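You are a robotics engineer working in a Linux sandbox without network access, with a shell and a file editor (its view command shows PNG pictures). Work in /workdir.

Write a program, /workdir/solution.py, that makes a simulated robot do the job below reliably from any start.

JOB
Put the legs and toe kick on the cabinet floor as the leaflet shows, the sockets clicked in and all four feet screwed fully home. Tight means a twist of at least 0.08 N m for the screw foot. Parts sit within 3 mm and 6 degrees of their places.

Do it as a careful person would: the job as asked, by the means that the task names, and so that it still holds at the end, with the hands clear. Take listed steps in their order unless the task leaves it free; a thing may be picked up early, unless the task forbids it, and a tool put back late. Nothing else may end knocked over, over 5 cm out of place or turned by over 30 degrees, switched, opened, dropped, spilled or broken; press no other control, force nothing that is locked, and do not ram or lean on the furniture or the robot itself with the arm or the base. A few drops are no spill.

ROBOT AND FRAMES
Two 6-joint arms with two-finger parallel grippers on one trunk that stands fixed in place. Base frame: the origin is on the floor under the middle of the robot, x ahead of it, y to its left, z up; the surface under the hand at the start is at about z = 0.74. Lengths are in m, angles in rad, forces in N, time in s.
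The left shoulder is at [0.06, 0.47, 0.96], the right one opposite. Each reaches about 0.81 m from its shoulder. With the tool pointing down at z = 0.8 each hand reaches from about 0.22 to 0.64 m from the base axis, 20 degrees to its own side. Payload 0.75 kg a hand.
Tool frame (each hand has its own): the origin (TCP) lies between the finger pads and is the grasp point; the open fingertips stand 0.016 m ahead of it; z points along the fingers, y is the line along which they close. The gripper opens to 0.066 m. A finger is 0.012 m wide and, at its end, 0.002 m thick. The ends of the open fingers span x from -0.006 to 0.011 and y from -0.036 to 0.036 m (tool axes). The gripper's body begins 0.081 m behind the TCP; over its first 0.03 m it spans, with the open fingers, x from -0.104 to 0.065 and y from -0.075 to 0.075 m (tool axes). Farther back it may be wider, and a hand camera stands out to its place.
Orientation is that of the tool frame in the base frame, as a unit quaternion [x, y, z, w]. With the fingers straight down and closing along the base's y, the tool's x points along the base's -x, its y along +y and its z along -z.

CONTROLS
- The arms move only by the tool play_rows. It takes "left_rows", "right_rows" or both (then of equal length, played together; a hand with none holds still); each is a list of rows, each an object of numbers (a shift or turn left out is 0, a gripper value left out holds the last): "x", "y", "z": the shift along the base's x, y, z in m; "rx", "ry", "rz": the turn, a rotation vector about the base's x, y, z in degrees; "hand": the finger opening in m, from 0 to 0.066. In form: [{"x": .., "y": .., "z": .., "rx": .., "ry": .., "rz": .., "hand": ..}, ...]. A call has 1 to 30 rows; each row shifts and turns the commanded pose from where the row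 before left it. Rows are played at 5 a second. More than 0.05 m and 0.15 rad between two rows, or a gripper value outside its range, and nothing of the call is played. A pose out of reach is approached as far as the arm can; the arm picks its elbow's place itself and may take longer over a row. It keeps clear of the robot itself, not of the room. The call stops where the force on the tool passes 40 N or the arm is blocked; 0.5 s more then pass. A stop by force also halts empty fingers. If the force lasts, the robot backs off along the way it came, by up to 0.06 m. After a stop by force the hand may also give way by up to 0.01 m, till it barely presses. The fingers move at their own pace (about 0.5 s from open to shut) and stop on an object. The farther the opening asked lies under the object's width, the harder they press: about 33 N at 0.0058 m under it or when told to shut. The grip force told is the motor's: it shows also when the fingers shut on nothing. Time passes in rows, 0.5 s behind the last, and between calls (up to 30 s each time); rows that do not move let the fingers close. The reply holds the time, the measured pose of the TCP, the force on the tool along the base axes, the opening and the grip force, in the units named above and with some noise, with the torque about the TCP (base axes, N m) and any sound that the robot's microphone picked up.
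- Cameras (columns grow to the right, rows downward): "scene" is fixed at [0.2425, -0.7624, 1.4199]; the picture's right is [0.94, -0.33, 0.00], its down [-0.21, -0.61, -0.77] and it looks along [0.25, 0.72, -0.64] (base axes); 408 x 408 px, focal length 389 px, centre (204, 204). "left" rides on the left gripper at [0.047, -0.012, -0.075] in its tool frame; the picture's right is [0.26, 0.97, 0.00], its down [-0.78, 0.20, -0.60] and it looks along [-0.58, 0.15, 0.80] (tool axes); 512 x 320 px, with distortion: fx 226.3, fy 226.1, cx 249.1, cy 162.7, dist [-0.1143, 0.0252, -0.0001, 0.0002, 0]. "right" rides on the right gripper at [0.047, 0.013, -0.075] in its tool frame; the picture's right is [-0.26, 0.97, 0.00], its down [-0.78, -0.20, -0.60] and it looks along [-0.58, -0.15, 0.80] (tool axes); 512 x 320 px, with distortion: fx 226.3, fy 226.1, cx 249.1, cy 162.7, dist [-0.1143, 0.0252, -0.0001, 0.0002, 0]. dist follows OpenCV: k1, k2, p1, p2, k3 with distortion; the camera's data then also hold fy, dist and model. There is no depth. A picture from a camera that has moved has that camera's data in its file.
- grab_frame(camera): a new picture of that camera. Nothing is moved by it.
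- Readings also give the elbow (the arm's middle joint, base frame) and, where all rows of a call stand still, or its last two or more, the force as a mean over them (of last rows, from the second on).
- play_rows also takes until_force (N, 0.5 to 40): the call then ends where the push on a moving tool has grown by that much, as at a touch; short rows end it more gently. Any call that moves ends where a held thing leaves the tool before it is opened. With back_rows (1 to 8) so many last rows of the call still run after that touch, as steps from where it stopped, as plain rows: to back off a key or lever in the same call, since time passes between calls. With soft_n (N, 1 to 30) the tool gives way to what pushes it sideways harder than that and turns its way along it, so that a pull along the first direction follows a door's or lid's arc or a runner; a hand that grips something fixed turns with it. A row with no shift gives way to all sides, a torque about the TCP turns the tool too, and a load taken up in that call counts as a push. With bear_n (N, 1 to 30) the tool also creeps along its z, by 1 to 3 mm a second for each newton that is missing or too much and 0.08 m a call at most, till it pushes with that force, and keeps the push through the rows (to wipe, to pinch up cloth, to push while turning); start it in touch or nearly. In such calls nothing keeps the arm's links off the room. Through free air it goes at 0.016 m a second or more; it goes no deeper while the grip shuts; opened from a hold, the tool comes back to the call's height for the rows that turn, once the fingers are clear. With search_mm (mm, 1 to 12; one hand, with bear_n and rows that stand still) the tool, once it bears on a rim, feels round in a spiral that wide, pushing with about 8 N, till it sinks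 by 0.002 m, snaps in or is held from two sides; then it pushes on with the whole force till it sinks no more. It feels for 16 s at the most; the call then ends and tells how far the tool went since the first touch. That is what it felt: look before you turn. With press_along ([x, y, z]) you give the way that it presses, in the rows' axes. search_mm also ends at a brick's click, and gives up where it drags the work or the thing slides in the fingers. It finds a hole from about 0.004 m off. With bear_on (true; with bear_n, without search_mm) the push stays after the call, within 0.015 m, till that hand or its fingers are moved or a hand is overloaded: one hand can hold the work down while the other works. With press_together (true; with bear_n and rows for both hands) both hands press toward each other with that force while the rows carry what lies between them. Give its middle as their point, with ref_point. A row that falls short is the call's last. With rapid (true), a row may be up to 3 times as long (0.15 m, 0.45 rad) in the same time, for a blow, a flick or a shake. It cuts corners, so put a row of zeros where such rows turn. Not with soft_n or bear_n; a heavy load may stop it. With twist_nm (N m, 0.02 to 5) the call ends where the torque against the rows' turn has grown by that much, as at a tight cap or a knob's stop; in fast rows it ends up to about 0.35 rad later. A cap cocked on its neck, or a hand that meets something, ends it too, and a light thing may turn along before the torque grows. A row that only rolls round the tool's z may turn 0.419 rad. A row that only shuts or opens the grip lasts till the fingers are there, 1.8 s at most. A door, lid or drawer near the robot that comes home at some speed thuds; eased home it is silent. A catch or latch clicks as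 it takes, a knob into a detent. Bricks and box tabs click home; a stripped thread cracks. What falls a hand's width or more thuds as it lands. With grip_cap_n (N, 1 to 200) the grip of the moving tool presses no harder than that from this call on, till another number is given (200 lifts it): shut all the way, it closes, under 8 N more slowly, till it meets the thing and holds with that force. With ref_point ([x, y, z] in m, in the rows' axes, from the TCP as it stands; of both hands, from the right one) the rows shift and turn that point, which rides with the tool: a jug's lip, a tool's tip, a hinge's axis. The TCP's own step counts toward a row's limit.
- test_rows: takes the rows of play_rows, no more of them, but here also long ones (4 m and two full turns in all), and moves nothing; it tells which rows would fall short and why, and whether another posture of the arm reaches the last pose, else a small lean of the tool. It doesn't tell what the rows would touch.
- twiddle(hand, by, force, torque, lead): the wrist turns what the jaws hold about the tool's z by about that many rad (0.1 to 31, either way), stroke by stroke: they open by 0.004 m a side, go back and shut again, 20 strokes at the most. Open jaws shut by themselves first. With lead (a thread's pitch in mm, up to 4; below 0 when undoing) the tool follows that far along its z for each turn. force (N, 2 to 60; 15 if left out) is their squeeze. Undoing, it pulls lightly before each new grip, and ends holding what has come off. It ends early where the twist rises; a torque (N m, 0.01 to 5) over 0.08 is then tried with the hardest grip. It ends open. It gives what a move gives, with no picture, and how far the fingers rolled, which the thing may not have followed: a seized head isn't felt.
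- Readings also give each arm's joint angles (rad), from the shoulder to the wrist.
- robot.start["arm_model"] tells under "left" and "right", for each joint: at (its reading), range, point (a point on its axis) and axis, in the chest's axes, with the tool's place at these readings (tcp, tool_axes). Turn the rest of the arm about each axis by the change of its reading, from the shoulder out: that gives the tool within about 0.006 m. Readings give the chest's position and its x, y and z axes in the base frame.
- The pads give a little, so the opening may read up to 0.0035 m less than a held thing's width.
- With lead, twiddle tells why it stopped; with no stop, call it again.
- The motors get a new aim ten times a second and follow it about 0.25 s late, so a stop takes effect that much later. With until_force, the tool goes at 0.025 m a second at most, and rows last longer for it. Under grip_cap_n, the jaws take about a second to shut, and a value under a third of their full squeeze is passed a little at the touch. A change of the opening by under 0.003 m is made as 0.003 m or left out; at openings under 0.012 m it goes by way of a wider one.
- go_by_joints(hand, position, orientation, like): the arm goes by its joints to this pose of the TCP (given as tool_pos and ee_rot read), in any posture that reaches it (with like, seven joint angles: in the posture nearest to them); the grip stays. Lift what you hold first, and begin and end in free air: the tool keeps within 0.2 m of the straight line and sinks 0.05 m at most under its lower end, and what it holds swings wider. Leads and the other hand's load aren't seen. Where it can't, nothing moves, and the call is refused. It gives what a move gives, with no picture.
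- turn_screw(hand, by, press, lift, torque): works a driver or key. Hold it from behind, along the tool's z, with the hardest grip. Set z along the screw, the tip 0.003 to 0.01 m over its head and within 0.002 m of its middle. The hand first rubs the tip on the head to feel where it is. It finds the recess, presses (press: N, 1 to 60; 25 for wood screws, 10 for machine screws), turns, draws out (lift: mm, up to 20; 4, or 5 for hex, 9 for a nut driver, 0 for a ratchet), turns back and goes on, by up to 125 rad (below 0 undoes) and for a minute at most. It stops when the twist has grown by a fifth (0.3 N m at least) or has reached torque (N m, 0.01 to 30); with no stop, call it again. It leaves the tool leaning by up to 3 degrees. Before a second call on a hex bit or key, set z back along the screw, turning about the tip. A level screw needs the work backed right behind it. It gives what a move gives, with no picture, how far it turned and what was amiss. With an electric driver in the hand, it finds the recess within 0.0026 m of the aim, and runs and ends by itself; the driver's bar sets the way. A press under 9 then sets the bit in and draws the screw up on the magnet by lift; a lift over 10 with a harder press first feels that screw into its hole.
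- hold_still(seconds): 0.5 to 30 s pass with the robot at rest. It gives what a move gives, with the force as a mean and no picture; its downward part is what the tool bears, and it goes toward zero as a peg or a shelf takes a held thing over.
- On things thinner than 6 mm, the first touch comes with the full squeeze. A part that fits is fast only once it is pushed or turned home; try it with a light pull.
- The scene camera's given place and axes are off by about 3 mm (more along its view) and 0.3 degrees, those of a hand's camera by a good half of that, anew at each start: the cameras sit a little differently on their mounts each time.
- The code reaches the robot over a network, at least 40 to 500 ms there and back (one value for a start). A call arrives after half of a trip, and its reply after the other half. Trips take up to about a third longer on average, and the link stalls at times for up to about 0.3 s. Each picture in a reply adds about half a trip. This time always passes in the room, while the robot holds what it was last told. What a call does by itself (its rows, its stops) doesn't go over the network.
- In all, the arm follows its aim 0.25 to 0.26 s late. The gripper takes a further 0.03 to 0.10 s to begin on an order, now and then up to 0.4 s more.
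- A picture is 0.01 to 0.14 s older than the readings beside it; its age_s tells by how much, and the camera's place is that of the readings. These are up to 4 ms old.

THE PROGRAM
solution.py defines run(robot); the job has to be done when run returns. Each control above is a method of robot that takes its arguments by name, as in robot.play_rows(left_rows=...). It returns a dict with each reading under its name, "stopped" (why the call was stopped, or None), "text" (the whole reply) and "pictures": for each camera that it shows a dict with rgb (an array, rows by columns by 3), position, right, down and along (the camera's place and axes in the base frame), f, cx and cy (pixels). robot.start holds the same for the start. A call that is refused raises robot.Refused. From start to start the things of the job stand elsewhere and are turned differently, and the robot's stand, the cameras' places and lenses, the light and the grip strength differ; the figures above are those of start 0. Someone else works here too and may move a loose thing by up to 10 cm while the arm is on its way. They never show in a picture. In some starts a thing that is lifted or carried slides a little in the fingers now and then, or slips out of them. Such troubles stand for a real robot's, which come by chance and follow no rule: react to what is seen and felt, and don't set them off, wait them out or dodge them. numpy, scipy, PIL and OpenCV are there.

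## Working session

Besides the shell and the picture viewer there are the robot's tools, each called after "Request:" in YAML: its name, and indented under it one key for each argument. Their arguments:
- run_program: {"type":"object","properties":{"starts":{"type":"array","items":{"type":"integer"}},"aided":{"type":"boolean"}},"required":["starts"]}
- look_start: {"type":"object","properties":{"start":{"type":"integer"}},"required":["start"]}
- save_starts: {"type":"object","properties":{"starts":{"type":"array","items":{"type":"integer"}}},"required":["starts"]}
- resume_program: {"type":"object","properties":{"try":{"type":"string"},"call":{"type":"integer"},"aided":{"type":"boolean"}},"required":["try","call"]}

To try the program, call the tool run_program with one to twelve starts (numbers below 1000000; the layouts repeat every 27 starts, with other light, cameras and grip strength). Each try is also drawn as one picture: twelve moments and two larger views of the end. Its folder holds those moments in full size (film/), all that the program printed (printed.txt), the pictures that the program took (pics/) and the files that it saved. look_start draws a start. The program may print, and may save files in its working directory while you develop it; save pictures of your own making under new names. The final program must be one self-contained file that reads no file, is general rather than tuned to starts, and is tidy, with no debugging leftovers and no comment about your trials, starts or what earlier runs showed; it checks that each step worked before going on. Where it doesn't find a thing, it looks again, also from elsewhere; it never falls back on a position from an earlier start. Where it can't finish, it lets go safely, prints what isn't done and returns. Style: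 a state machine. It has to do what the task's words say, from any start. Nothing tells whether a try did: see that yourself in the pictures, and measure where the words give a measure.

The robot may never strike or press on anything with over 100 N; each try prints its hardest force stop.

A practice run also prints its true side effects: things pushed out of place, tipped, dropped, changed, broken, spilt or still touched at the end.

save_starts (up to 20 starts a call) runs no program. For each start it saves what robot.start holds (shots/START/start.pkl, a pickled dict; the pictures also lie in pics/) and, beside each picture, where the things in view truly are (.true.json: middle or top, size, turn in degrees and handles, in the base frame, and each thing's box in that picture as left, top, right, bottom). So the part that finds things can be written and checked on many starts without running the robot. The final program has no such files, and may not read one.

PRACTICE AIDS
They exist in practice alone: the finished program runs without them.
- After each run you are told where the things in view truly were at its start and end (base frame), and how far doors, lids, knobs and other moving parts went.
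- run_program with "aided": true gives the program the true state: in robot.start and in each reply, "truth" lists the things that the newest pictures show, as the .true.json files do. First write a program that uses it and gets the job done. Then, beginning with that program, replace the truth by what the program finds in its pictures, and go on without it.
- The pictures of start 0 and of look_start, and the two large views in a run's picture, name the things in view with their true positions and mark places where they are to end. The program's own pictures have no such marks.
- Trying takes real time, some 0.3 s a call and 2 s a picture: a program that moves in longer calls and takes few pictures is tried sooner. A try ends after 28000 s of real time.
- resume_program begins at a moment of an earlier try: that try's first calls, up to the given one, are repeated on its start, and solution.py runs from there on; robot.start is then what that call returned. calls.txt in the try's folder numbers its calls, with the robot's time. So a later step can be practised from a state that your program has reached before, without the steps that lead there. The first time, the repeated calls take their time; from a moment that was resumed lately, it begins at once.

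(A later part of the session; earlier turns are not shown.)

```bash
cd /workdir && cat src/55_finders.py src/60_plan.py
```

```text
def likeness(shape, colour):
    """How much each pixel looks like that shape's material, from 0 to 1."""
    green = colour[..., 1] + 0.01
    red, blue = colour[..., 0] / green, colour[..., 2] / green
    if shape is KICK:
        return ramp(red, 1.16, 1.24) * ramp(-blue, -0.95, -0.89) * ramp(-green, -1.5, -1.3)
    if shape is FOOT:
        return ramp(blue, 1.025, 1.075) * ramp(green, 0.55, 0.7) * ramp(-green, -1.75, -1.5)
    return ramp(-green, -0.68, -0.52)


def contrast(shape, colour):
    """An image that falls where the shape's outline is crossed outward."""
    if shape is KICK:
        return colour * [1, 1, 1.5]
    if shape is FOOT:
        return 4 * (colour @ [-0.25, -0.45, 1]) / np.sqrt(np.maximum(colour[..., 1], 0.3))
    return -colour.mean(-1)


def part_scores(shape, views, others, spots):
    """For each spot, how well the pictures show the part standing there."""
    inside = np.vstack([piece.middle + circle(8) * (piece.radius - 0.003) + z * UP for piece in shape.pieces
                        if piece.radius > 0.015 for z in np.array([-1, 1]) * (piece.half - 0.002)])
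    widest = max(shape.pieces, key=lambda piece: piece.radius)
    levels = widest.middle + np.linspace(-0.8, 0.8, 3)[:, None] * widest.half * UP
    images = [view.hiding(likeness(shape, view.colour), others) for view in views]
    middle = mean_seen(np.array([sample(image, view.pixels(spots + widest.middle)) for view, image in zip(views, images)]))
    likely, scores, weights = spots[middle > 0.4], [], []
    for view, image in zip(views, images):
        aside = unit(np.cross(UP, likely - view.pose.p))[:, None] * (widest.radius + 0.005)
        outside = np.concatenate([levels + aside, levels - aside], 1)
        within, beyond = (sample(image, view.pixels(likely[:, None] + probes)).T for probes in (inside, outside))
        scores.append(mean_seen(within, len(inside) * 0.6) ** 2 - 0.7 * mean_seen(beyond, 2))
        weights.append(1 / length(likely - view.pose.p) ** 2)
    result = np.zeros(len(spots))
    weights = np.where(np.isnan(scores), 0, weights)
    result[middle > 0.4] = np.nansum(weights * scores, 0) / (weights.sum(0) + 1)
    return result


def fit_part(shape, guess, views, others=(), spread=(0.005, 0.005, 0.001), reaches=(5, 3, 2)):
    images = [view.hiding(contrast(shape, view.colour), others) for view in views]
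    return Fit(shape, guess, views, images, FREE_TWISTS[:3], spread, reaches)


def spot_parts(shape, views, others, spots, count):
    """Up to count parts of one kind that stand at any of these spots."""
    scores, found = part_scores(shape, views, others, spots), []
    while len(found) < count and scores.max() > 0.45:
        best = spots[scores.argmax()]
        fit = fit_part(shape, Pose(best), views, others)
        if fit.share > 0.38:
            found.append(Thing(shape, fit.pose))
        scores[length(spots - best) < 0.035] = 0
    return found


def fit_kick(guess, views, others=(), twists=LEVEL_TWISTS, spread=(0.01, 0.01, 0.05), reaches=(8, 5, 3, 2, 2)):
    images = [view.hiding(contrast(KICK, view.colour), others) for view in views]
    return Fit(KICK, guess, views, images, twists, spread, reaches)


def spot_kick(views, others=()):
    """Rough pose of the standing toe kick: a thin brown wall, with white rings on one side."""
    cell = 0.004
    xs, ys = np.arange(0.2, 0.8, cell), np.arange(-0.62, 0.62, cell)
    spots = lattice(xs, ys, [TABLE])
    brown = []
    for view in views:
        image = view.hiding(likeness(KICK, view.colour), others)
        brown.append(np.min([sample(image, view.pixels(spots + z * UP)) for z in (0.03, 0.078)], 0))
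    brown = np.nan_to_num(mean_seen(np.array(brown)) ** 2).reshape(len(xs), len(ys)).astype(np.float32)
    near = lattice(*[np.arange(-45, 46) * cell] * 2, [0])
    best = (-np.inf, None)
    for yaw in np.radians(np.arange(0, 180, 2)):
        beyond = (abs(near @ rot_z(yaw)) - KICK.pieces[0].half)[:, :2].max(1)
        pattern = np.select([beyond < 0, beyond < 0.016], [1, -0.2]).reshape(91, 91) / (beyond < 0).sum()
        score = cv2.filter2D(brown, -1, pattern.astype(np.float32), borderType=cv2.BORDER_CONSTANT)
        if score.max() > best[0]:
            best = (score.max(), upright(*spots[score.argmax()], yaw=yaw))
    rims = np.vstack([[x, RING_OFFSET, RING_HIGH] + 0.0195 * circle(16) for x in HOLES[:2, 0]])

    def whiteness(pose):
        colours = np.vstack([sample(view.hiding(view.colour, others), view.pixels(pose @ rims)) for view in views])
        return np.nansum(ramp(colours[:, 2], 1.2, 1.6))

    fits = [fit_kick(best[1] @ Pose([0, 0, 0], rot_z(turn)), views, others) for turn in (0, np.pi)]
    fit = max(fits, key=lambda fit: whiteness(fit.pose))
    return fit.pose if fit.share > 0.5 and whiteness(fit.pose) > 10 else None


def fit_carried(view, carried):
    """Where a part sits between the pads, in the tool frame; it may have slid or turned there."""
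    x, y, z = view.tool.R.T
    image = view.hiding(contrast(carried.shape, view.colour))
    best = None
    for slide, turn in product((0, 0.006, 0.012, -0.006), (0, 0.15, -0.15, 0.3, -0.3)):
        guess = view.tool @ Pose([0, 0, slide], rot_y(turn)) @ carried.pose
        twists = np.array([[*axis, 0, 0, 0] for axis in (x, y, z)]
                          + [[*np.cross(axis, guess.p - view.tool.p), *axis] for axis in (x, y)])
        fit = Fit(carried.shape, guess, [view], [image], twists, (0.002, 0.001, 0.002, 0.01, 0.03), (10, 6, 4, 2, 2))
        if best is None or fit.share > best.share + 0.05:
            best = fit
        if best.share > 0.75:
            break
    return view.tool.inverse @ best.pose if best.share > 0.35 else None


# ---------------------------------------------------------------- planning

HOVER = 0.055          # how far the hand stands back from a grasp to look at it
EASY_REACH = 0.565     # from the shoulder, for work with the fingers straight down
LEAST_GAP = 0.006
KICK_OPENING = 0.036
TURNS = np.radians(np.arange(0, 360, 15))


class Scene:
    """What is known to be where."""

    def __init__(self):
        self.floor = self.kick = self.rack = None
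        self.loose = []
        self.placed = set()   # (part, hole) that are in their place
        self.fast = set()     # of those, the ones known to be clicked in, seated or tight
        self.kick_hung = False

    def seat(self, part, hole):
        """Where a part sits over a hole, in the floor's frame."""
        home = THREAD_LENGTH if part is FOOT and (part, hole) in self.fast else 0
        return Pose(HOLES[hole] + (SEAT_HEIGHT[part] - home) * UP)

    def mounted(self, part, hole):
        return Thing(part, self.floor.pose @ self.seat(part, hole))

    def built(self, but_hole=None):
        """All that is on the floor already."""
        things = [self.mounted(*key) for key in sorted(self.placed, key=lambda key: (key[0].name, key[1]))
                  if key[1] != but_hole]
        return things + [Thing(KICK, self.floor.pose @ KICK_SEAT)] * self.kick_hung

    def movable(self, but=None):
        return [thing for thing in self.loose + [self.kick] if thing is not None and thing is not but]

    def things(self, but=None, but_hole=None):
        return [self.floor] + self.built(but_hole) + self.movable(but)

    def open_holes(self, part):
        return [hole for hole in range(4) if (part, hole) not in self.fast]


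def gap(points, things):
    """The least distance from these points to the table and the things."""
    points = points.reshape(-1, 3)
    least, points = points[:, 2].min() - TABLE, points[points[:, 2] < TABLE + 0.17]
    for thing in things:
        near = points[length(points[:, :2] - thing.pose.p[:2]) < thing.shape.radius + 0.04]
        least = min(least, thing.distance(near).min(initial=0.04))
    return least


def backed(tool, distance=HOVER):
    return tool @ Pose([0, 0, -distance])


def reach_to(arm, points):
    return length((points - arm.chain.shoulder.p)[..., :2])


def opening_for(shape):
    return KICK_OPENING if shape is KICK else OPEN


def effort(arm, tool, opening, things, rise):
    """How awkward it is to come to a tool pose, along the fingers and from above; inf if impossible."""
    joints = [arm.chain.joints(tool)]
    if joints[0] is None:
        return np.inf
    poses = [tool, backed(tool, HOVER / 2), backed(tool), tool.shifted(rise * UP)]
    joints += [arm.chain.joints(pose) for pose in poses[2:]]
    if any(q is None for q in joints) or min(q[4] for q in joints) < 0.25:
        return np.inf
    room = gap(np.array([pose @ hand_shape(opening).skin for pose in poses]), things)
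    if room < LEAST_GAP:
        return np.inf
    q = joints[0]
    return 3 * max(0.85 - q[2], 0) + 0.3 * abs(q[3]) + 0.1 * abs(q[5]) + 100 * max(0.018 - room, 0)


def part_grasp(part, tilt=0.0):
    """A tool pose in the part's frame, the fingers tilted from its axis about their closing line."""
    return Pose(part.grip_height * UP, rot_y(-tilt) @ DOWN)


def best_turn(arm, place, grasp, things, rise=0.02, facing=None):
    """(effort, tool pose) for the best turn of a grasp about a round part's axis.

    facing is the side on which the camera is best placed.
    """
    options = []
    for turn in TURNS:
        tool = place @ Pose([0, 0, 0], rot_z(turn)) @ grasp
        cost = effort(arm, tool, OPEN, things, rise)
        options.append((cost + (0 if facing is None else 1 - facing @ tool.R[:, 0]), tool))
    return min(options, key=lambda option: option[0])


def part_picks(arms, thing, things):
    """Ways to take a standing part, as (arm, tool pose), the steepest first."""
    for tilt in np.radians([0, 15, 25, 35, 45, 55, 62]):
        for arm in sorted(arms, key=lambda arm: reach_to(arm, thing.pose.p)):
            cost, tool = best_turn(arm, thing.pose, part_grasp(thing.shape, tilt), things)
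            if cost < np.inf:
                yield arm, tool


def resting_places(scene, things):
    """Spots on the table or the floor where a small part can stand with room around it."""
    spots = lattice(np.arange(0.27, 0.59, 0.015), np.arange(-0.51, 0.52, 0.015), [TABLE])
    local = scene.floor.pose.inverse @ spots
    beyond = (abs(local) - FLOOR_HALF)[:, :2].max(1)
    on_floor = (beyond < -0.025) & (length(local[:, None] - HOLES).min(1) > 0.05)
    spots[on_floor, 2] += FLOOR_THICKNESS
    spots = spots[on_floor | (beyond > 0.045)]
    for thing in things + [scene.rack]:
        if thing is not scene.floor:
            spots = spots[np.min([thing.distance(spots + z * UP) for z in (0.002, 0.03)], 0) > 0.045]
    return spots


def plan_rest(scene, arm, thing, grasp, taker, toward, keep_out=()):
    """Where an arm should stand a part so that the taker can grasp it from straight above."""
    things = scene.things(but=thing)
    spots = resting_places(scene, things + list(keep_out))
    spots = spots[(reach_to(taker, spots) < EASY_REACH) & (reach_to(arm, spots) < EASY_REACH + 0.2 * np.sin(
        np.arccos(abs(grasp.R[2, 2]))))]
    strain = sum(4 * abs(reach_to(a, spots) - 0.5) for a in {arm, taker})
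    for spot in spots[np.argsort(length(spots - toward) + strain)][:25]:
        cost, tool = best_turn(arm, Pose(spot), grasp, things)
        if cost < 1.5 and best_turn(taker, Pose(spot), part_grasp(thing.shape), things)[0] < 1.5:
            return tool
    return None


def plan_move(scene, arms, thing, taker=None, toward=None, keep_out=()):
    """(arm, tool pose to pick, tool pose to set down) that bring a part within the taker's easy reach."""
    for arm, pick in islice(part_picks(arms, thing, scene.things(but=thing)), 4):
        rest = plan_rest(scene, arm, thing, thing.pose.inverse @ pick, taker or arm,
                         thing.pose.p if toward is None else toward, keep_out)
        if rest is not None:
            return arm, pick, rest
    return None


def in_the_way(scene, arms, thing):
    """The loose things that keep the hands from a part, and the room that a hand needs there."""
    for arm, tool in part_picks(arms, thing, [scene.floor] + scene.built()):
        hands = [Thing(hand_shape(OPEN), pose) for pose in (tool, backed(tool))]
        points = np.array([hand.skin for hand in hands])
        room = Thing(Shape("room", [Box(points.min((0, 1)), points.max((0, 1)))]), Pose([0, 0, 0]))
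        return [other for other in scene.movable(but=thing) if gap(points, [other]) < LEAST_GAP], [room]
    return [], []


def worst_reach(arms, floor):
    return np.min([reach_to(arm, floor @ HOLES) for arm in arms], 0).max()


def floor_way(start, goal):
    """Poses of the floor on its way to a goal: first slid, then turned."""
    way = start.way_to(goal)
    slides = np.linspace(0, 1, 2 + int(length(way[:3]) / 0.01))[1:]
    turns = np.linspace(0, 1, 2 + int(length(way[3:]) / 0.05))[1:]
    return [start.nudged(way * np.repeat([a, b], 3)) for a, b in [(a, 0) for a in slides] + [(1, b) for b in turns]]


def plan_floor(scene, arms):
    """(way, things that block it) to a pose of the floor where all of its holes are in easy reach."""
    start, options = scene.floor.pose, []
    for x, y, lean, yaw in product(np.arange(0.35, 0.42, 0.01), np.arange(-0.08, 0.081, 0.01),
                                   np.radians([-10, -5, 0, 5, 10]), (-np.pi / 2, np.pi / 2)):
        goal = upright(x, y, yaw=yaw + lean)
        reach, turn = worst_reach(arms, goal), abs(wrap(goal.yaw - start.yaw))
        if reach < EASY_REACH - 0.005:
            options.append((40 * max(reach - 0.535, 0) + 2 * length(goal.p - start.p) + turn + abs(lean) + (yaw > 0), goal))
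    standing = [thing for thing in scene.movable() if thing.pose.p[2] < TABLE + 0.009] + [scene.rack]
    needed = [min(scene.floor.distance(thing.skin).min() - 0.002, 0.02) for thing in standing]
    best = (np.inf, None, None)
    for cost, goal in sorted(options, key=lambda option: option[0]):
        if cost >= best[0]:
            break
        way = floor_way(start, goal)
        blockers = [thing for thing, least in zip(standing, needed)
                    if FLOOR.distance(np.array([pose.inverse @ thing.skin for pose in way])).min() < least]
        if scene.rack not in blockers and cost + 0.6 * len(blockers) < best[0]:
            best = (cost + 0.6 * len(blockers), way, blockers)
    return best[1:]


def plan_handle(scene, arms, way):
    """(arm, hole, grasp in the floor's frame) of a socket by which the floor can be led along a way."""
    options = []
    for arm, hole, turn in product(arms, range(4), TURNS):
        if (SOCKET, hole) in scene.fast:
            grasp = scene.seat(SOCKET, hole) @ Pose([0, 0, 0], rot_z(turn)) @ part_grasp(SOCKET)
            costs = [effort(arm, scene.floor.pose @ grasp, OPEN, scene.things(but_hole=hole), 0)]
            costs += [effort(arm, pose @ grasp, OPEN, scene.movable(), 0) for pose in way[::-3]]
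            if max(costs) < np.inf:
                rolls = [arm.chain.solve(pose @ grasp)[5] for pose in [scene.floor.pose] + way]
                if abs(np.diff(rolls)).max() < 1:
                    options.append((max(costs) + 1 - unit(HOLES[hole]) @ grasp.R[:, 0], arm, hole, grasp))
    return min(options, key=lambda option: option[0])[1:] if options else None


def kick_grasp(along, tilt, flip=0.0, lean=0.0):
    """A tool pose on the board's top edge: tilted in the board's plane, leaning out of it."""
    return Pose([along, 0, KICK.height - 0.012], rot_x(lean) @ rot_y(-tilt) @ rot_z(flip) @ DOWN)


def kick_effort(arm, pose, grasp, things, rise):
    rings = Thing(Shape("rings", KICK.pieces[1:]), pose)
    tool = pose @ grasp
    body = tool @ np.vstack([piece.skin for piece in hand_shape(KICK_OPENING).pieces[4:]])
    if arm.chain.joints(tool) is None or gap(body, [Thing(KICK, pose)]) < LEAST_GAP:
        return np.inf
    return effort(arm, tool, KICK_OPENING, things + [rings], rise)


def hanging_grasps(scene, arms):
    """(effort, arm, grasp) for the balanced grasps by which the toe kick can be lowered over the legs."""
    seat, things = scene.floor.pose @ KICK_SEAT, scene.things(but=scene.kick)
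    options = [(kick_effort(arm, seat, grasp, things, 0.075) + abs(tilt), arm, grasp) for arm in arms
               for tilt, flip in product(np.radians(np.arange(-40, 41, 10)), (0, np.pi))
               for grasp in [kick_grasp(0, tilt, flip)]]
    return sorted([option for option in options if option[0] < np.inf], key=lambda option: option[0])


def plan_hanging(scene, grasps, pose):
    """The best of these (effort, arm, grasp) that also takes the toe kick from a pose."""
    things = scene.things(but=scene.kick)
    options = [(cost + kick_effort(arm, pose, grasp, things, 0.04), arm, grasp) for cost, arm, grasp in grasps]
    return min([option for option in options if option[0] < 3], key=lambda option: option[0], default=None)


def plan_kick_move(scene, arms, grasps, keep_out=()):
    """(arm, grasp, grasp once shut, resting pose, things in the way) to stand the toe kick where it can be taken by its middle."""
    kick, fixed, picks = scene.kick, [scene.floor] + scene.built(), []
    for arm, along, tilt, flip, lean in product(arms, (0, -0.03, 0.03, -0.06, 0.06, -0.14, 0.14),
                                                np.radians(np.arange(-60, 61, 10)), (0, np.pi),
                                                np.radians([0, -8, 8, -16, 16, -24, 24])):
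        grasp = kick_grasp(along, tilt, flip, lean)
        cost = kick_effort(arm, kick.pose, grasp, fixed + scene.loose, 0.03)
        if cost < np.inf:
            picks.append((cost + 12 * abs(along) + abs(tilt) + 8 * abs(lean), arm, grasp, kick_grasp(along, tilt, flip)))
    picks = sorted(picks, key=lambda pick: pick[0])[:4]
    options = []
    for x, y, yaw in product(np.arange(0.28, 0.6, 0.015), np.arange(-0.45, 0.46, 0.03), TURNS):
        pose = upright(x, y, yaw=yaw)
        ends = pose @ KICK.skin[[0, len(KICK.pieces[0].skin) - 1]]
        reach = min(reach_to(arm, pose.p) for arm in arms)
        if ends[:, 0].min() > 0.24 and ends[:, 0].max() < 0.64 and abs(ends[:, 1]).max() < 0.57 and reach < 0.66:
            options.append((3 * length(pose.p - kick.pose.p) + 0.4 * abs(wrap(yaw - kick.pose.yaw))
                            + 8 * max(reach - 0.55, 0), pose))
    best = (np.inf,)
    for cost, pose in sorted(options, key=lambda option: option[0]):
        if cost >= best[0]:
            break
        skin = pose @ KICK.skin
        if min(thing.distance(skin).min() for thing in [scene.floor, scene.rack, *keep_out]) < 0.016:
            continue
        blockers = [thing for thing in scene.loose if thing.distance(skin).min() < 0.02]
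        others = fixed + [thing for thing in scene.loose if thing not in blockers]
        cost += 1.5 * len(blockers)
        if cost >= best[0] or min(thing.distance(skin).min() for thing in fixed) < 0.016:
            continue
        setting = [(extra - picks[0][0] + kick_effort(arm, pose, held, others, 0.06), arm, grasp, held)
                   for extra, arm, grasp, held in picks]
        extra, arm, grasp, held = min(setting, key=lambda option: option[0], default=(np.inf,) * 4)
        if cost + extra < best[0]:
            cost += extra + min([more + kick_effort(taker, pose, final, others, 0.04) for more, taker, final in grasps],
                                default=0)
            if cost < best[0]:
                best = (cost, arm, grasp, held, pose, blockers)
    return best[1:] or None


def route(arm, goal, body, things, margin):
    """Joint paths (up, across, down) that take the hand and its load to a goal, as low as is clear."""
    start, chain = arm.pose, arm.chain

    def raised(pose, z):
        inward = unit((chain.shoulder.p - pose.p) * [1, 1, 0])
        for pull in np.arange(0, 0.15, 0.005):
            higher = pose.shifted(max(z - pose.p[2], 0) * UP + pull * inward)
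            if chain.joints(higher) is not None:
                return higher
        return pose

    def room(path):
        return gap(np.array([chain.pose(q) @ body for q in path]), things)

    def shaft(low, high):
        return [chain.solve(low.nudged(low.way_to(high) * t)) for t in np.linspace(0, 1, 2 + int(length(high.p - low.p) / 0.02))]

    best = (-np.inf, None)
    for z in np.arange(min(start.p[2], goal.p[2]), 1.07, 0.012):
        up, down = shaft(start, raised(start, z)), shaft(goal, raised(goal, z))[::-1]
        level = list(np.linspace(up[-1], down[0], 2 + int(abs(down[0] - up[-1]).max() / 0.05)))
        spare = min(room(level) - margin, room(up) - min(margin, room(up[:1]) - 0.003),
                    room(down) - min(margin, room(down[-1:]) - 0.003))
        best = max(best, (spare, up[1:] + up[-1:] * 2 + level[1:] + level[-1:] * 2 + down[1:]), key=lambda b: b[0])
        if spare >= 0:
            break
    if best[0] < LEAST_GAP - margin:
        raise Trouble(f"the {arm.name} hand has no clear way")
    return best[1]
```

```bash
cd /workdir && cat src/70_skills.py
```

```text
# ---------------------------------------------------------------- skills

# Looks at the floor for the calibration: height, tilt, spin, lean.
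FLOOR_LOOKS = ((1.05, 10, 0), (1.02, 15, 75), (1.0, 25, 150), (0.94, 0, 30), (0.92, 25, 0), (0.98, 10, -20, 20),
               (1.02, 15, -75), (1.0, 25, -150))
# Looks at an arm's own half of the table: spot, height, tilt, spin.
TABLE_LOOKS = (((0.42, 0.03), 1.05, 10, 0), ((0.62, 0.12), 1.03, 10, -45), ((0.64, 0.30), 1.02, 0, 0),
               ((0.62, 0.44), 1.02, 0, 50), ((0.40, 0.42), 1.04, -15, 0), ((0.38, 0.28), 1.02, 0, 60))
OTHER_LOOKS = (((0.66, 0.0), 1.02, 20, 20), ((0.70, 0.22), 1.0, 10, 70), ((0.56, 0.50), 1.02, 0, -70),
               ((0.32, 0.50), 1.02, -10, -60), ((0.30, 0.12), 1.02, 0, 90))
TABLE_SPOTS = lattice(np.arange(0.2, 0.8, 0.004), np.arange(-0.62, 0.62, 0.004), [TABLE])
PARTS = (SOCKET, LEG, FOOT)
ROLL_RANGE = 2.8
TIGHT = 0.12


def standing_on(floor, spots):
    """The spots, raised to the floor's top where they lie within it."""
    inside = (abs(floor.inverse @ spots) < FLOOR_HALF)[:, :2].all(1)
    return np.c_[spots[:, :2], TABLE + FLOOR_THICKNESS * inside]


def level(pose):
    return upright(*pose.p[:2], yaw=pose.yaw)


class Worker:
    """The two arms, the scene as they know it, and what they can do in it."""

    def __init__(self, robot):
        self.robot, self.scene = robot, Scene()
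        self.arms = [Arm(robot, "left"), Arm(robot, "right")]

    # ------------------------------------------------------------ getting about

    def other(self, arm):
        return self.arms[arm is self.arms[0]]

    def travel(self, arm, goal, opening=OPEN):
        """Take a hand and its load to a pose, clear of all known things."""
        body = hand_shape(OPEN).skin
        if arm.carried:
            body = np.vstack([hand_shape(arm.carried.shape.grip_width).skin, arm.carried.skin])
        things = self.scene.things() if self.scene.floor else []
        for _ in range(3):
            path = route(arm, goal, body, things, 0.016 if arm.carried else 0.03)
            if not arm.follow(path, rest=1, hand=None if arm.carried else opening):
                return
        raise Trouble(f"the {arm.name} arm is held up")

    def park(self, arm):
        rest = arm.stance(np.array([0.3, 0.42 * arm.side, 1.02]))
        if length(arm.pose.p - rest.p) > 0.06:
            self.travel(arm, rest)

    def use(self, arm):
        self.park(self.other(arm))

    def approach(self, arm, tool):
        """The last way to a grasp, along the fingers."""
        arm.move(backed(tool, 0.012), step=0.012)
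        arm.move(tool, step=0.006, rest=1)
        if length(arm.settle(tool, within=0.001)[:3]) > 0.005:
            raise Trouble(f"the {arm.name} hand did not get to its grasp")

    def grip(self, arm, shape):
        arm.set_fingers(0.0)
        if abs(arm.opening - shape.grip_width) > 0.004:
            raise Trouble(f"the {arm.name} hand missed the {shape.name}")

    def let_go(self, arm, opening=OPEN, distance=HOVER):
        arm.carried = None
        arm.set_fingers(opening)
        path = next(filter(None, (arm.line(arm.pose, backed(arm.pose, distance * share)) for share in (1, 0.6, 0.3))), [])
        arm.follow(path, rest=1)

    # ------------------------------------------------------------ looking

    def look(self, arm):
        return View(arm, self.robot.grab_frame(camera=arm.name)["pictures"][arm.name])

    def look_round(self, looks):
        views = []
        for arm in sorted(self.arms, key=lambda arm: abs(arm.pose.p[1])):
            self.use(arm)
            for (x, y), *angles in looks:
                self.travel(arm, arm.viewpoint((x, y * arm.side), *angles))
                views.append(self.look(arm))
        return views

    def calibrate(self):
        """Look at the floor in many postures and work out the errors of both arms."""
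        sightings, floor = [], None
        for arm in self.arms:
            self.use(arm)
            for number, angles in enumerate(FLOOR_LOOKS):
                target = [0.41, 0, 0] if floor is None else floor.p
                self.travel(arm, arm.viewpoint(target + 0.03 * arm.side * np.array([0, 1, 0]), *angles))
                view = self.look(arm)
                guess = floor if sightings and sightings[-1][0].arm is arm else spot_floor([view])
                fit = fit_floor(view, guess)
                if fit.share > 0.7 and fit.count > 60:
                    sightings.append((view, fit))
                    floor = calibrate(self.arms, sightings, guess if floor is None else floor)
            if sum(view.arm is arm for view, _ in sightings) < len(FLOOR_LOOKS) - 2:
                raise Trouble("the cabinet floor was not seen well")
        self.scene.floor = Thing(FLOOR, floor)
        behind = (floor @ FLOOR.skin)[:, 0].max()
        self.scene.rack = Thing(Shape("rack", [Box([0, -0.16, 0], [0.09, 0.16, 0.03])]), upright(behind + 0.002, floor.p[1]))
        for view, _ in sightings:
            view.update()
        return [view for view, _ in sightings]

    def take_stock(self, views=()):
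        """Find the floor, the toe kick and all loose parts; what is missing is sought from elsewhere."""
        views = list(views)
        for looks in (TABLE_LOOKS, OTHER_LOOKS):
            views += self.look_round(looks)
            if self.read_scene(views):
                return

    def read_scene(self, views):
        """Bring the scene up to date from these pictures; tells whether everything was found."""
        scene = self.scene
        for guess in (lambda: scene.floor.pose, lambda: spot_floor(views)):
            scene.floor.pose = guess()
            images = [view.hiding(view.colour[..., 0], scene.built()) for view in views]
            fit = Fit(FLOOR, scene.floor.pose, views, images, LEVEL_TWISTS, (0.01, 0.01, 0.05), (8, 5, 3, 2))
            if fit.share > 0.55:
                scene.floor.pose = fit.pose
                break
        else:
            return False
        held = [arm.carried.shape for arm in self.arms if arm.carried]
        complete, scene.kick, scene.loose = True, None, []
        if not scene.kick_hung and KICK not in held:
            pose = spot_kick(views, scene.built())
            scene.kick, complete = pose and Thing(KICK, pose), pose is not None
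        others, spots = scene.built() + scene.movable(), standing_on(scene.floor.pose, TABLE_SPOTS)
        for part in PARTS:
            wanted = sum((part, hole) not in scene.placed for hole in range(4)) - held.count(part)
            found = spot_parts(part, views, others, spots, wanted)
            scene.loose += found
            complete &= len(found) == wanted
        return complete

    def see_floor(self, view):
        """The floor's pose as this view has it, which is what counts for the hand that took it."""
        scene = self.scene
        fit = fit_floor(view, scene.floor.pose, scene.built() + scene.movable(), (0.005, 0.005, 0.0015, 0.005, 0.005, 0.03))
        if fit.share < 0.6 or fit.count < 25:
            raise Trouble("the cabinet floor is not where it was")
        scene.floor.pose = level(fit.pose)
        return fit.pose

    def see_carried(self, view):
        carried = view.arm.carried
        pose = fit_carried(view, carried)
        if pose is None:
            raise Trouble(f"the {carried.shape.name} sits badly in the hand")
        carried.pose = pose
        view.cover(Thing(carried.shape, view.tool @ pose))

    def check_surroundings(self, view, place):
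        """Make sure that no unknown part stands near a place."""
        spots = standing_on(self.scene.floor.pose, place + lattice(*[np.arange(-0.06, 0.061, 0.004)] * 2, [0]))
        for part in PARTS:
            if spot_parts(part, [view], self.scene.built() + self.scene.movable(), spots, 1):
                raise Trouble(f"a {part.name} has been moved")

    # ------------------------------------------------------------ small parts

    def pick(self, arm, thing, tool):
        scene, grasp = self.scene, thing.pose.inverse @ tool
        self.use(arm)
        for _ in range(3):
            self.travel(arm, backed(thing.pose @ grasp))
            view, others = self.look(arm), scene.built() + scene.movable(but=thing)
            spots = thing.pose.p + lattice(*[np.arange(-0.024, 0.025, 0.002)] * 2, [0])
            found = spot_parts(thing.shape, [view], others, spots, 1)
            if not found:
                raise Trouble(f"the {thing.shape.name} is not where it was")
            moved, thing.pose = length(found[0].pose.p - thing.pose.p), found[0].pose
            if moved < 0.008:
                break
            if effort(arm, thing.pose @ grasp, OPEN, scene.things(but=thing), 0.02) == np.inf:
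                raise Trouble(f"the {thing.shape.name} needs another grasp")
        self.approach(arm, thing.pose @ grasp)
        self.grip(arm, thing.shape)
        scene.loose.remove(thing)
        held = arm.pose.inverse @ thing.pose
        arm.carried = Thing(thing.shape, held.shifted([0, -(held @ grasp.p)[1], 0]))
        arm.move(arm.pose.shifted(0.02 * UP), step=0.01)

    def presenting(self, arm, place):
        """The tool pose that stands the carried part at a place, turned no more than needed."""
        part = arm.pose @ arm.carried.pose
        return Pose(place.p, matrix_of(np.cross(part.R[:, 2], place.R[:, 2])) @ part.R) @ arm.carried.pose.inverse

    def set_down(self, arm, tool, place):
        self.travel(arm, tool.shifted(0.02 * UP))
        view = self.look(arm)
        self.see_carried(view)
        self.check_surroundings(view, place.p)
        tool, part = self.presenting(arm, place), arm.carried.shape
        arm.move(tool.shifted(0.005 * UP), step=0.008, rest=1)
        arm.settle(tool.shifted(0.004 * UP), within=0.0015)
        arm.move(tool.shifted(-0.0015 * UP), step=0.003, rest=1)
        self.let_go(arm)
        self.scene.loose.append(Thing(part, place))

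    def move_part(self, thing, arm, pick, rest):
        place = Pose((rest @ pick.inverse @ thing.pose).p)
        self.pick(arm, thing, pick)
        self.set_down(arm, rest, place)

    def insert(self, arm, hole):
        """Put the carried part into its seat over a hole; a socket is pressed until it clicks."""
        scene, part = self.scene, arm.carried.shape
        seat, depth = scene.seat(part, hole), SEAT_DEPTH[part]
        cost, tool = best_turn(arm, scene.floor.pose @ seat, arm.carried.pose.inverse, scene.things(but_hole=hole),
                               depth + 0.02, scene.floor.pose.R @ unit(HOLES[hole]))
        if cost == np.inf:
            raise Trouble(f"the {part.name} cannot be brought to its seat")
        self.travel(arm, tool.shifted((depth + 0.018) * UP))
        for attempt in range(4):
            view = self.look(arm)
            self.see_carried(view)
            tool = self.presenting(arm, self.see_floor(view) @ seat)
            arm.move(tool.shifted((depth + 0.006) * UP), step=0.008, rest=1)
            arm.settle(tool.shifted((depth + 0.003) * UP), within=0.0005)
            arm.move(tool, step=0.004, rest=1)
            if self.push_home(arm, tool):
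                break
            arm.press(0)
            arm.move(tool.shifted((depth + 0.012) * UP), step=0.008, rest=1)
        else:
            raise Trouble(f"the {part.name} does not go in")
        arm.press(0)
        scene.placed.add((part, hole))
        self.let_go(arm)
        self.check_seated(arm, part, hole)

    def push_home(self, arm, tool):
        """Press the carried part down to this tool pose; tells whether it got there."""
        if arm.carried.shape is SOCKET:
            arm.heard = ""
            for force in (10, 18, 25, 31):
                if arm.press(force) or "snap" in arm.heard:
                    break
            return "snap" in arm.heard
        arm.press(6)
        return arm.pose.p[2] - tool.p[2] < 0.003

    def check_seated(self, arm, part, hole):
        """Look whether a part is in its seat; returns that seat as this hand sees it."""
        scene, view = self.scene, self.look(arm)
        seat = self.see_floor(view) @ scene.seat(part, hole)
        fit = fit_part(part, seat, [view], scene.built(but_hole=hole), (0.002, 0.002, 0.004))
        if fit.share < 0.35 or length(fit.pose.p - seat.p) > 0.005:
            raise Trouble(f"the {part.name} is not in its seat")
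        return seat

    def screw(self, arm, hole):
        """Turn a foot home, stroke by stroke. It is pressed down so that its leg does not turn along."""
        scene = self.scene
        self.use(arm)
        seat = scene.mounted(FOOT, hole).pose
        above = backed(arm.stance(seat.p + FOOT.grip_height * UP), 0.045)
        if length(arm.pose.p - above.p) > 0.02:
            self.travel(arm, above)
        seat = self.see_floor(self.look(arm)) @ scene.seat(FOOT, hole)
        turned = 0.0
        for stroke in range(8):
            arm.roll(-ROLL_RANGE)
            sunk = min(turned / (2 * np.pi) * THREAD_PITCH, THREAD_LENGTH)
            lean = matrix_of(np.cross(-arm.pose.R[:, 2], seat.R[:, 2]))
            self.approach(arm, Pose(seat @ ((FOOT.grip_height - sunk) * UP), lean @ arm.pose.R))
            self.grip(arm, FOOT)
            arm.press(22)
            begin, z0 = arm.q[5], arm.pose.p[2]
            stopped = arm.roll(ROLL_RANGE, twist_nm=0.1)
            turned += arm.q[5] - begin
            tight = bool(stopped) and self.tighten(arm)
            arm.press(0)
            self.let_go(arm, distance=0.045 if tight else 0.014)
            if tight:
                scene.fast.add((FOOT, hole))
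                self.check_seated(arm, FOOT, hole)
                return
        raise Trouble("a foot does not get tight")

    def tighten(self, arm):
        """Tells whether the gripped foot withstands the full twist."""
        arm.press(27)
        stopped = arm.play([arm.aim + [0, 0, 0, 0, 0, 0.03 * i] for i in range(1, 7)], twist_nm=TIGHT)
        return "torque" in (stopped or "")

    # ------------------------------------------------------------ the floor

    def lead_floor(self, arm, hole, grasp, way):
        """Slide and turn the floor by a socket that is clicked in."""
        scene = self.scene
        self.use(arm)
        self.travel(arm, backed(scene.floor.pose @ grasp))
        expected = scene.floor.pose
        seen = self.see_floor(self.look(arm))
        if length(seen.p - expected.p) > 0.01:
            raise Trouble("the cabinet floor has been moved")
        self.approach(arm, seen @ grasp)
        self.grip(arm, SOCKET)
        lift = (arm.pose.p[2] + 0.001 - (way[0] @ grasp).p[2]) * UP
        arm.follow([arm.chain.solve((pose @ grasp).shifted(lift)) for pose in way], rest=2)
        scene.floor.pose = level(arm.pose @ grasp.inverse)
        arm.press(0)
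        self.let_go(arm)
        view, pivot = self.look(arm), Pose(HOLES[hole])
        guesses = [scene.floor.pose @ pivot @ Pose([0, 0, 0], rot_z(turn)) @ pivot.inverse for turn in np.arange(-4, 5) * 0.07]
        scene.floor.pose = level(max((fit_floor(view, guess) for guess in guesses), key=lambda fit: fit.count).pose)
        self.see_floor(view)

    # ------------------------------------------------------------ the toe kick

    def pick_kick(self, arm, grasp, held):
        scene, kick = self.scene, self.scene.kick
        self.use(arm)
        views = []
        for pose in (arm.viewpoint(kick.pose @ (grasp.p * [0.6, 0, 0]), 0.98, 10, -20), backed(kick.pose @ grasp)):
            self.travel(arm, pose, KICK_OPENING if views else OPEN)
            views.append(self.look(arm))
            fit = fit_kick(kick.pose, views, scene.built() + scene.loose)
            if fit.share < 0.5:
                raise Trouble("the toe kick is not where it was")
            kick.pose = fit.pose
        self.approach(arm, kick.pose @ grasp)
        self.grip(arm, KICK)
        scene.kick, arm.carried = None, Thing(KICK, held.inverse)
        arm.move(arm.pose.shifted(0.03 * UP), step=0.01)

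    def move_kick(self, arm, grasp, held, place):
        self.pick_kick(arm, grasp, held)
        self.stand_kick(arm, place)

    def stand_kick(self, arm, place):
        tool = place @ arm.carried.pose.inverse
        self.travel(arm, tool.shifted(0.06 * UP))
        arm.move(tool.shifted(0.005 * UP), step=0.008, rest=1)
        arm.settle(tool.shifted(0.003 * UP), within=0.002)
        arm.move(tool.shifted(-0.002 * UP), step=0.003, rest=1)
        self.let_go(arm, KICK_OPENING)
        self.scene.kick = Thing(KICK, place)

    def hang_kick(self, arm):
        raise NotImplementedError
```

```bash
cd /workdir && cat src/80_job.py; echo ------; cat tools.py off.py sheet.py plansim.py; ls exp runs | head -80
```

```text
# ---------------------------------------------------------------- the state machine

class State(Enum):
    CALIBRATE = auto()
    SOCKETS = auto()
    LEGS = auto()
    KICK = auto()
    FEET = auto()
    CHECK = auto()
    RECOVER = auto()
    GIVE_UP = auto()
    DONE = auto()


class Job(Worker):
    """Each state's method does one piece of work and returns the next state."""

    MOST_TROUBLES, MOST_STEPS = 14, 120

    def __init__(self, robot):
        super().__init__(robot)
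        self.state, self.troubles, self.steps = State.CALIBRATE, 0, 0

    def run(self):
        while self.state is not State.DONE:
            self.step()

    def step(self):
        handler = getattr(self, "on_" + self.state.name.lower())
        self.steps += 1
        try:
            self.state = handler()
        except (Trouble, self.robot.Refused) as trouble:
            print(f"{self.state.name}: {trouble}")
            self.troubles += 1
            self.state = State.DONE if self.state is State.GIVE_UP else State.RECOVER
        if self.state is not State.DONE and (self.troubles > self.MOST_TROUBLES or self.steps > self.MOST_STEPS):
            self.state = State.GIVE_UP

    def next_stage(self):
        """The first of the leaflet's steps that is not finished."""
        scene = self.scene
        for unfinished, state in ((scene.open_holes(SOCKET), State.SOCKETS), (scene.open_holes(LEG), State.LEGS),
                                  (not scene.kick_hung, State.KICK), (scene.open_holes(FOOT), State.FEET)):
            if unfinished:
                return state
        return State.CHECK

    def on_calibrate(self):
        for arm in self.arms:
            arm.engage()
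        self.take_stock(self.calibrate())
        return self.next_stage()

    def on_sockets(self):
        self.work_on(SOCKET)
        return self.next_stage()

    def on_legs(self):
        self.work_on(LEG)
        return self.next_stage()

    def on_kick(self):
        if self.scene.kick is None:
            raise Trouble("the toe kick is not found")
        if not self.bring_floor_near():
            plan = plan_hanging(self.scene, hanging_grasps(self.scene, self.arms), self.scene.kick.pose)
            if plan is None:
                self.stage_kick()
            else:
                _, arm, grasp = plan
                self.pick_kick(arm, grasp, grasp)
                self.hang_kick(arm)
        return self.next_stage()

    def on_feet(self):
        loose = [hole for hole in self.scene.open_holes(FOOT) if (FOOT, hole) in self.scene.placed]
        if loose:
            self.screw(self.arm_for(loose[0]), loose[0])
        else:
            self.work_on(FOOT)
        return self.next_stage()

    def on_check(self):
        for arm in self.arms:
            self.park(arm)
        return State.DONE

    def on_recover(self):
        for arm in self.arms:
            if not arm.carried:
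                self.let_go(arm)
        if self.scene.floor is None:
            return State.CALIBRATE
        self.take_stock()
        return self.next_stage()

    def on_give_up(self):
        return State.DONE

    # ------------------------------------------------------------ choosing what to do

    def arm_for(self, hole):
        return min(self.arms, key=lambda arm: reach_to(arm, self.scene.floor.pose @ HOLES[hole]))

    def work_on(self, part):
        """Put in one part of a kind, or do what has to come first."""
        scene = self.scene
        spots = {hole: scene.floor.pose @ HOLES[hole] for hole in scene.open_holes(part)}
        holes = [hole for hole, spot in spots.items() if reach_to(self.arm_for(hole), spot) < EASY_REACH + 0.01]
        if (part is not SOCKET or not holes) and self.bring_floor_near():
            return
        loose = [thing for thing in scene.loose if thing.shape is part]
        if not loose:
            raise Trouble(f"a {part.name} is not found")
        pairs = sorted(product(loose, holes or spots), key=lambda pair: length(pair[0].pose.p - spots[pair[1]]))
        for thing, hole in pairs:
            arm = self.arm_for(hole)
            cost, tool = best_turn(arm, thing.pose, part_grasp(part), scene.things(but=thing))
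            if cost < 2:
                self.pick(arm, thing, tool)
                self.insert(arm, hole)
                if part is not FOOT:
                    scene.fast.add((part, hole))
                return
        for thing, hole in pairs:
            plan = plan_move(scene, self.arms, thing, self.arm_for(hole), spots[hole])
            if plan:
                return self.move_part(thing, *plan)
        for thing in loose:
            blockers, room = in_the_way(scene, self.arms, thing)
            if blockers:
                return self.move_aside(blockers, room)
        raise Trouble(f"no {part.name} can be reached")

    def bring_floor_near(self):
        """Do one thing toward having all holes in easy reach; False if they already are."""
        scene = self.scene
        if worst_reach(self.arms, scene.floor.pose) < EASY_REACH + 0.01:
            return False
        way, blockers = plan_floor(scene, self.arms)
        if blockers:
            self.move_aside(blockers, [Thing(FLOOR, pose) for pose in way[::-2]])
            return True
        handle = way and plan_handle(scene, self.arms, way)
        if not handle:
            raise Trouble("the cabinet floor cannot be brought into reach")
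        self.lead_floor(*handle, way)
        return True

    def move_aside(self, blockers, keep_out):
        for thing in blockers:
            plan = thing.shape is not KICK and plan_move(self.scene, self.arms, thing, keep_out=keep_out)
            if plan:
                return self.move_part(thing, *plan)
        if self.scene.kick not in blockers:
            raise Trouble("a part that is in the way cannot be moved")
        return self.stage_kick(keep_out)

    def stage_kick(self, keep_out=()):
        """Stand the toe kick where a hand can take it by its middle, or make room for that."""
        plan = plan_kick_move(self.scene, self.arms, hanging_grasps(self.scene, self.arms), keep_out)
        if plan is None:
            raise Trouble("the toe kick cannot be brought into reach")
        arm, grasp, held, place, blockers = plan
        if blockers:
            return self.move_aside(blockers, [Thing(KICK, place)])
        return self.move_kick(arm, grasp, held, place)


def run(robot):
    Job(robot).run()
------
import pickle, json, numpy as np, cv2
from PIL import Image
def load(s): return pickle.load(open(f'/workdir/shots/{s}/start.pkl','rb'))
def truth(s):
    seen={}
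    for c in ['scene','left','right']:
        for t in json.load(open(f'/workdir/shots/{s}/pics/000_{c}.true.json'))['things']:
            seen[(t['name'],tuple(t['centre']))]=t
    return list(seen.values())
def up(img,k,box=None,interp=cv2.INTER_CUBIC):
    if box: img=img[box[1]:box[3],box[0]:box[2]]
    return cv2.resize(img,None,fx=k,fy=k,interpolation=interp)
def save(img,name): Image.fromarray(img).save('/workdir/v/'+name)
import glob,sys,time,os
from tools import *
np.set_printoptions(precision=1,suppress=True,linewidth=190)
exec(compile(''.join(open(f).read() for f in sorted(glob.glob('/workdir/src/[1-5]*.py'))),'src','exec'))
def draw(v,items,g=.6):
    im=(255*np.clip(v.colour/2.6,0,1)**g).astype(np.uint8); im=up(im,2)
    for sh,po in items:
        P,N=sh.outline(po.inverse@v.pose.p)
        for u in v.pixels(po@P):
            if abs(u).max()<2000: cv2.circle(im,tuple(np.round((u*2+.5)*4).astype(int).tolist()),4,(255,0,0),-1,cv2.LINE_AA,2)
    return im
def grid(ims,n,k=1):
    ims=list(ims)
    while len(ims)%n: ims.append(ims[0]*0)
    im=np.vstack([np.hstack(ims[i:i+n]) for i in range(0,len(ims),n)]); save(cv2.resize(im,None,fx=k,fy=k,interpolation=cv2.INTER_AREA) if k!=1 else im,'a.png')
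def survey(s):
    o=pickle.load(open('/workdir/exp/surveys.pkl','rb'))[s]; D=pickle.load(open('/workdir/'+o['file'],'rb'))
    class R: start=D['start']
    arms={n:Arm(R,n) for n in('left','right')}
    for n,a in arms.items(): a.chain=Chain(a.side,o['errors'][n])
    V=[View(arms[n],pic) for n,pic,q,T in D['pics']]; floor=Pose(*o['floor'])
    tp=lambda t:upright(*t['centre'][:2],yaw=np.radians(t['yaw']))
    G=floor@tp([t for t in o['truth'] if t['name']=='cabinet floor'][0]).inverse
    return V,floor,[(t['name'],G@tp(t)) for t in o['truth']]
def oldviews(run,s):
    L=pickle.load(open(run+'/log.pkl','rb')); TH=pickle.load(open('/workdir/exp/th.pkl','rb'))
    class R: start=L[0][2]
    arms={n:Arm(R,n) for n in('left','right')}; V=[]
    for n,a in arms.items():
        x,mt,mR=TH[s,n]; a.mount=Pose(mt,mR); a.chain=Chain(a.side,x[:23])
    for e in L:
        if e[0]=='grab_frame' and e[1]['camera']!='scene': v=View(arms[e[1]['camera']],e[2]['pictures'][e[1]['camera']]); v.truth=e[2].get('truth'); V.append(v)
        elif e[0] in('play_rows','go_by_joints','hold_still'):
            for a in arms.values(): a.note(e[2])
    return V
import sys,glob
from tools import *
d=glob.glob('/workdir/runs/%s*'%sys.argv[1])[0]; fs=sorted(glob.glob(d+'/pics/*.png'),key=lambda f:int(f.split('/')[-1].split('_')[0]))[3:]
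if len(sys.argv)>2: fs=eval('fs['+sys.argv[2]+']') if ':' in sys.argv[2] else [fs[int(i)] for i in sys.argv[2].split(',')]
ims=[]
for f in fs:
    im=np.array(Image.open(f).convert('RGB'))
    if im.shape[0]!=320: im=np.pad(cv2.resize(im,(320,320)),((0,0),(0,192),(0,0)))
    im=(255*(im/255.)**.7).astype(np.uint8); cv2.putText(im,f.split('/')[-1][:-4],(4,14),0,.5,(255,255,0),1); ims.append(im)
while len(ims)%3: ims.append(ims[0]*0)
save(np.vstack([np.hstack(ims[i:i+3]) for i in range(0,len(ims),3)]),'a.png')
import glob,sys,time
from tools import *
np.set_printoptions(precision=3,suppress=True,linewidth=190)
exec(compile(''.join(open(f).read() for f in sorted(glob.glob('/workdir/src/*.py'))),'src','exec'))
class Sim(Job):
    def __init__(s,n):
        class R: start=load(n); Refused=KeyError
        super().__init__(R); s.log=[]; sc=s.scene
        T=truth(n)
        if n%27==20: T=T+[dict(name='cabinet leg',centre=[.45,.5,0],yaw=0)]
        for t in T:
            p=upright(*t['centre'][:2],yaw=np.radians(t['yaw']))
            if t['name']=='cabinet floor': sc.floor=Thing(FLOOR,p)
            elif t['name']=='toe kick': sc.kick=Thing(KICK,p@Pose([0,-.026,0]))
            else: sc.loose.append(Thing({'cabinet leg':LEG,'leg socket':SOCKET,'screw foot':FOOT}[t['name']],Pose(p.p)))
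        f=sc.floor.pose; sc.rack=Thing(Shape("rack", [Box([0, -0.16, 0], [0.09, 0.16, 0.03])]), upright((f@FLOOR.skin)[:,0].max() + 0.002, f.p[1]))
        s.state=State.SOCKETS
        for a in s.arms: a.follow=(lambda a:lambda path,**k:setattr(a,'q',path[-1]))(a)
    def go(s,a,p): a.q=a.chain.solve(p)
    def pick(s,a,t,tool):
        s.use(a); s.travel(a,backed(tool)); s.scene.loose.remove(t); a.carried=Thing(t.shape,tool.inverse@t.pose); s.go(a,tool.shifted(.02*UP)); s.log.append(a.name[0].upper()+t.shape.name[0]+('%d'%round(np.degrees(np.pi-tool.lean)) if tool.lean<3 else ''))
    def set_down(s,a,tool,place):
        s.travel(a,tool.shifted(.02*UP)); s.scene.loose.append(Thing(a.carried.shape,place)); a.carried=None; s.go(a,backed(tool)); s.log[-1]+='>(%d,%d)'%tuple(np.round(place.p[:2]*100))
    def insert(s,arm,hole):
        scene, part = s.scene, arm.carried.shape
        seat, depth = scene.seat(part, hole), SEAT_DEPTH[part]
        cost, tool = best_turn(arm, scene.floor.pose @ seat, arm.carried.pose.inverse, scene.things(but_hole=hole),depth + 0.02, scene.floor.pose.R @ unit(HOLES[hole]))
        assert cost<np.inf,s.log
        s.travel(arm, tool.shifted((depth + 0.018) * UP)); scene.placed.add((part,hole)); arm.carried=None; s.go(arm,backed(tool)); s.log[-1]+='.%d'%hole
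    def screw(s,a,h): s.scene.fast.add((FOOT,h))
    def lead_floor(s,a,h,g,way):
        s.use(a); s.travel(a,backed(s.scene.floor.pose@g)); s.scene.floor.pose=way[-1]; s.go(a,backed(way[-1]@g)); s.log.append('%sFLOOR(%d,%d,%d)'%(a.name[0].upper(),*np.round(way[-1].p[:2]*100),np.degrees(way[-1].yaw)))
    def pick_kick(s,a,g,held):
        s.use(a); t=s.scene.kick.pose@g; s.travel(a,backed(t)); s.scene.kick=None; a.carried=Thing(KICK,held.inverse); s.go(a,t.shifted(.03*UP))
        s.log.append('%sKICK[s%d t%d l%d %s]'%(a.name[0].upper(),g.p[0]*1e3,np.degrees(np.arcsin(held.R[0,2])),np.degrees(np.arcsin(g.R[1,2])),'camup' if t.R[2,0]>.05 else ''))
    def stand_kick(s,a,place):
        t=place@a.carried.pose.inverse; s.travel(a,t.shifted(.06*UP)); a.carried=None; s.scene.kick=Thing(KICK,place); s.go(a,backed(t)); s.log[-1]+='>(%d,%d,%d)'%(*np.round(place.p[:2]*100),np.degrees(place.yaw))
    def hang_kick(s,a):
        t=s.scene.floor.pose@KICK_SEAT@a.carried.pose.inverse; s.travel(a,t.shifted(.065*UP)); a.carried=None; s.scene.kick_hung=True; s.go(a,backed(t)); s.log[-1]+='HUNG'
    def on_recover(s): s.log.append('FAIL'); return State.DONE
if __name__=='__main__':
    for n in map(int,sys.argv[1:]):
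        t0=time.time(); j=Sim(n); j.MOST_STEPS=45; j.run(); print(n,'%.0fs'%(time.time()-t0),' '.join(j.log),flush=True)
exp:
a1.py
a2.py
a3.py
a4.py
a5.py
a6.py
a7.py
a8.py
a9.py
b1.py
b2.py
b3.py
base0.py
c1.py
c2.py
c3.py
c4.py
cal.pkl
cam.py
e1.py
e10.py
e11.py
e12.py
e13.py
e14.py
e2.py
e3.py
e4.py
e5.py
e6.py
e7.py
e8.py
e9.py
ff.py
kin.py
m1.py
masks.pkl
s1.py
surveys.pkl
th.pkl
views.py

runs:
003_start2
004_start0
005_start0
005_start7
005_start9
006_start0
007_start0
008_start0
009_start0
010_start0
011_start0
012_start0
013_start0
014_start0
015_start0
016_start0
017_start0
018_start7
019_start0
020_start0
020_start1
020_start2
020_start3
020_start4
020_start5
020_start6
020_start7
020_start8
```

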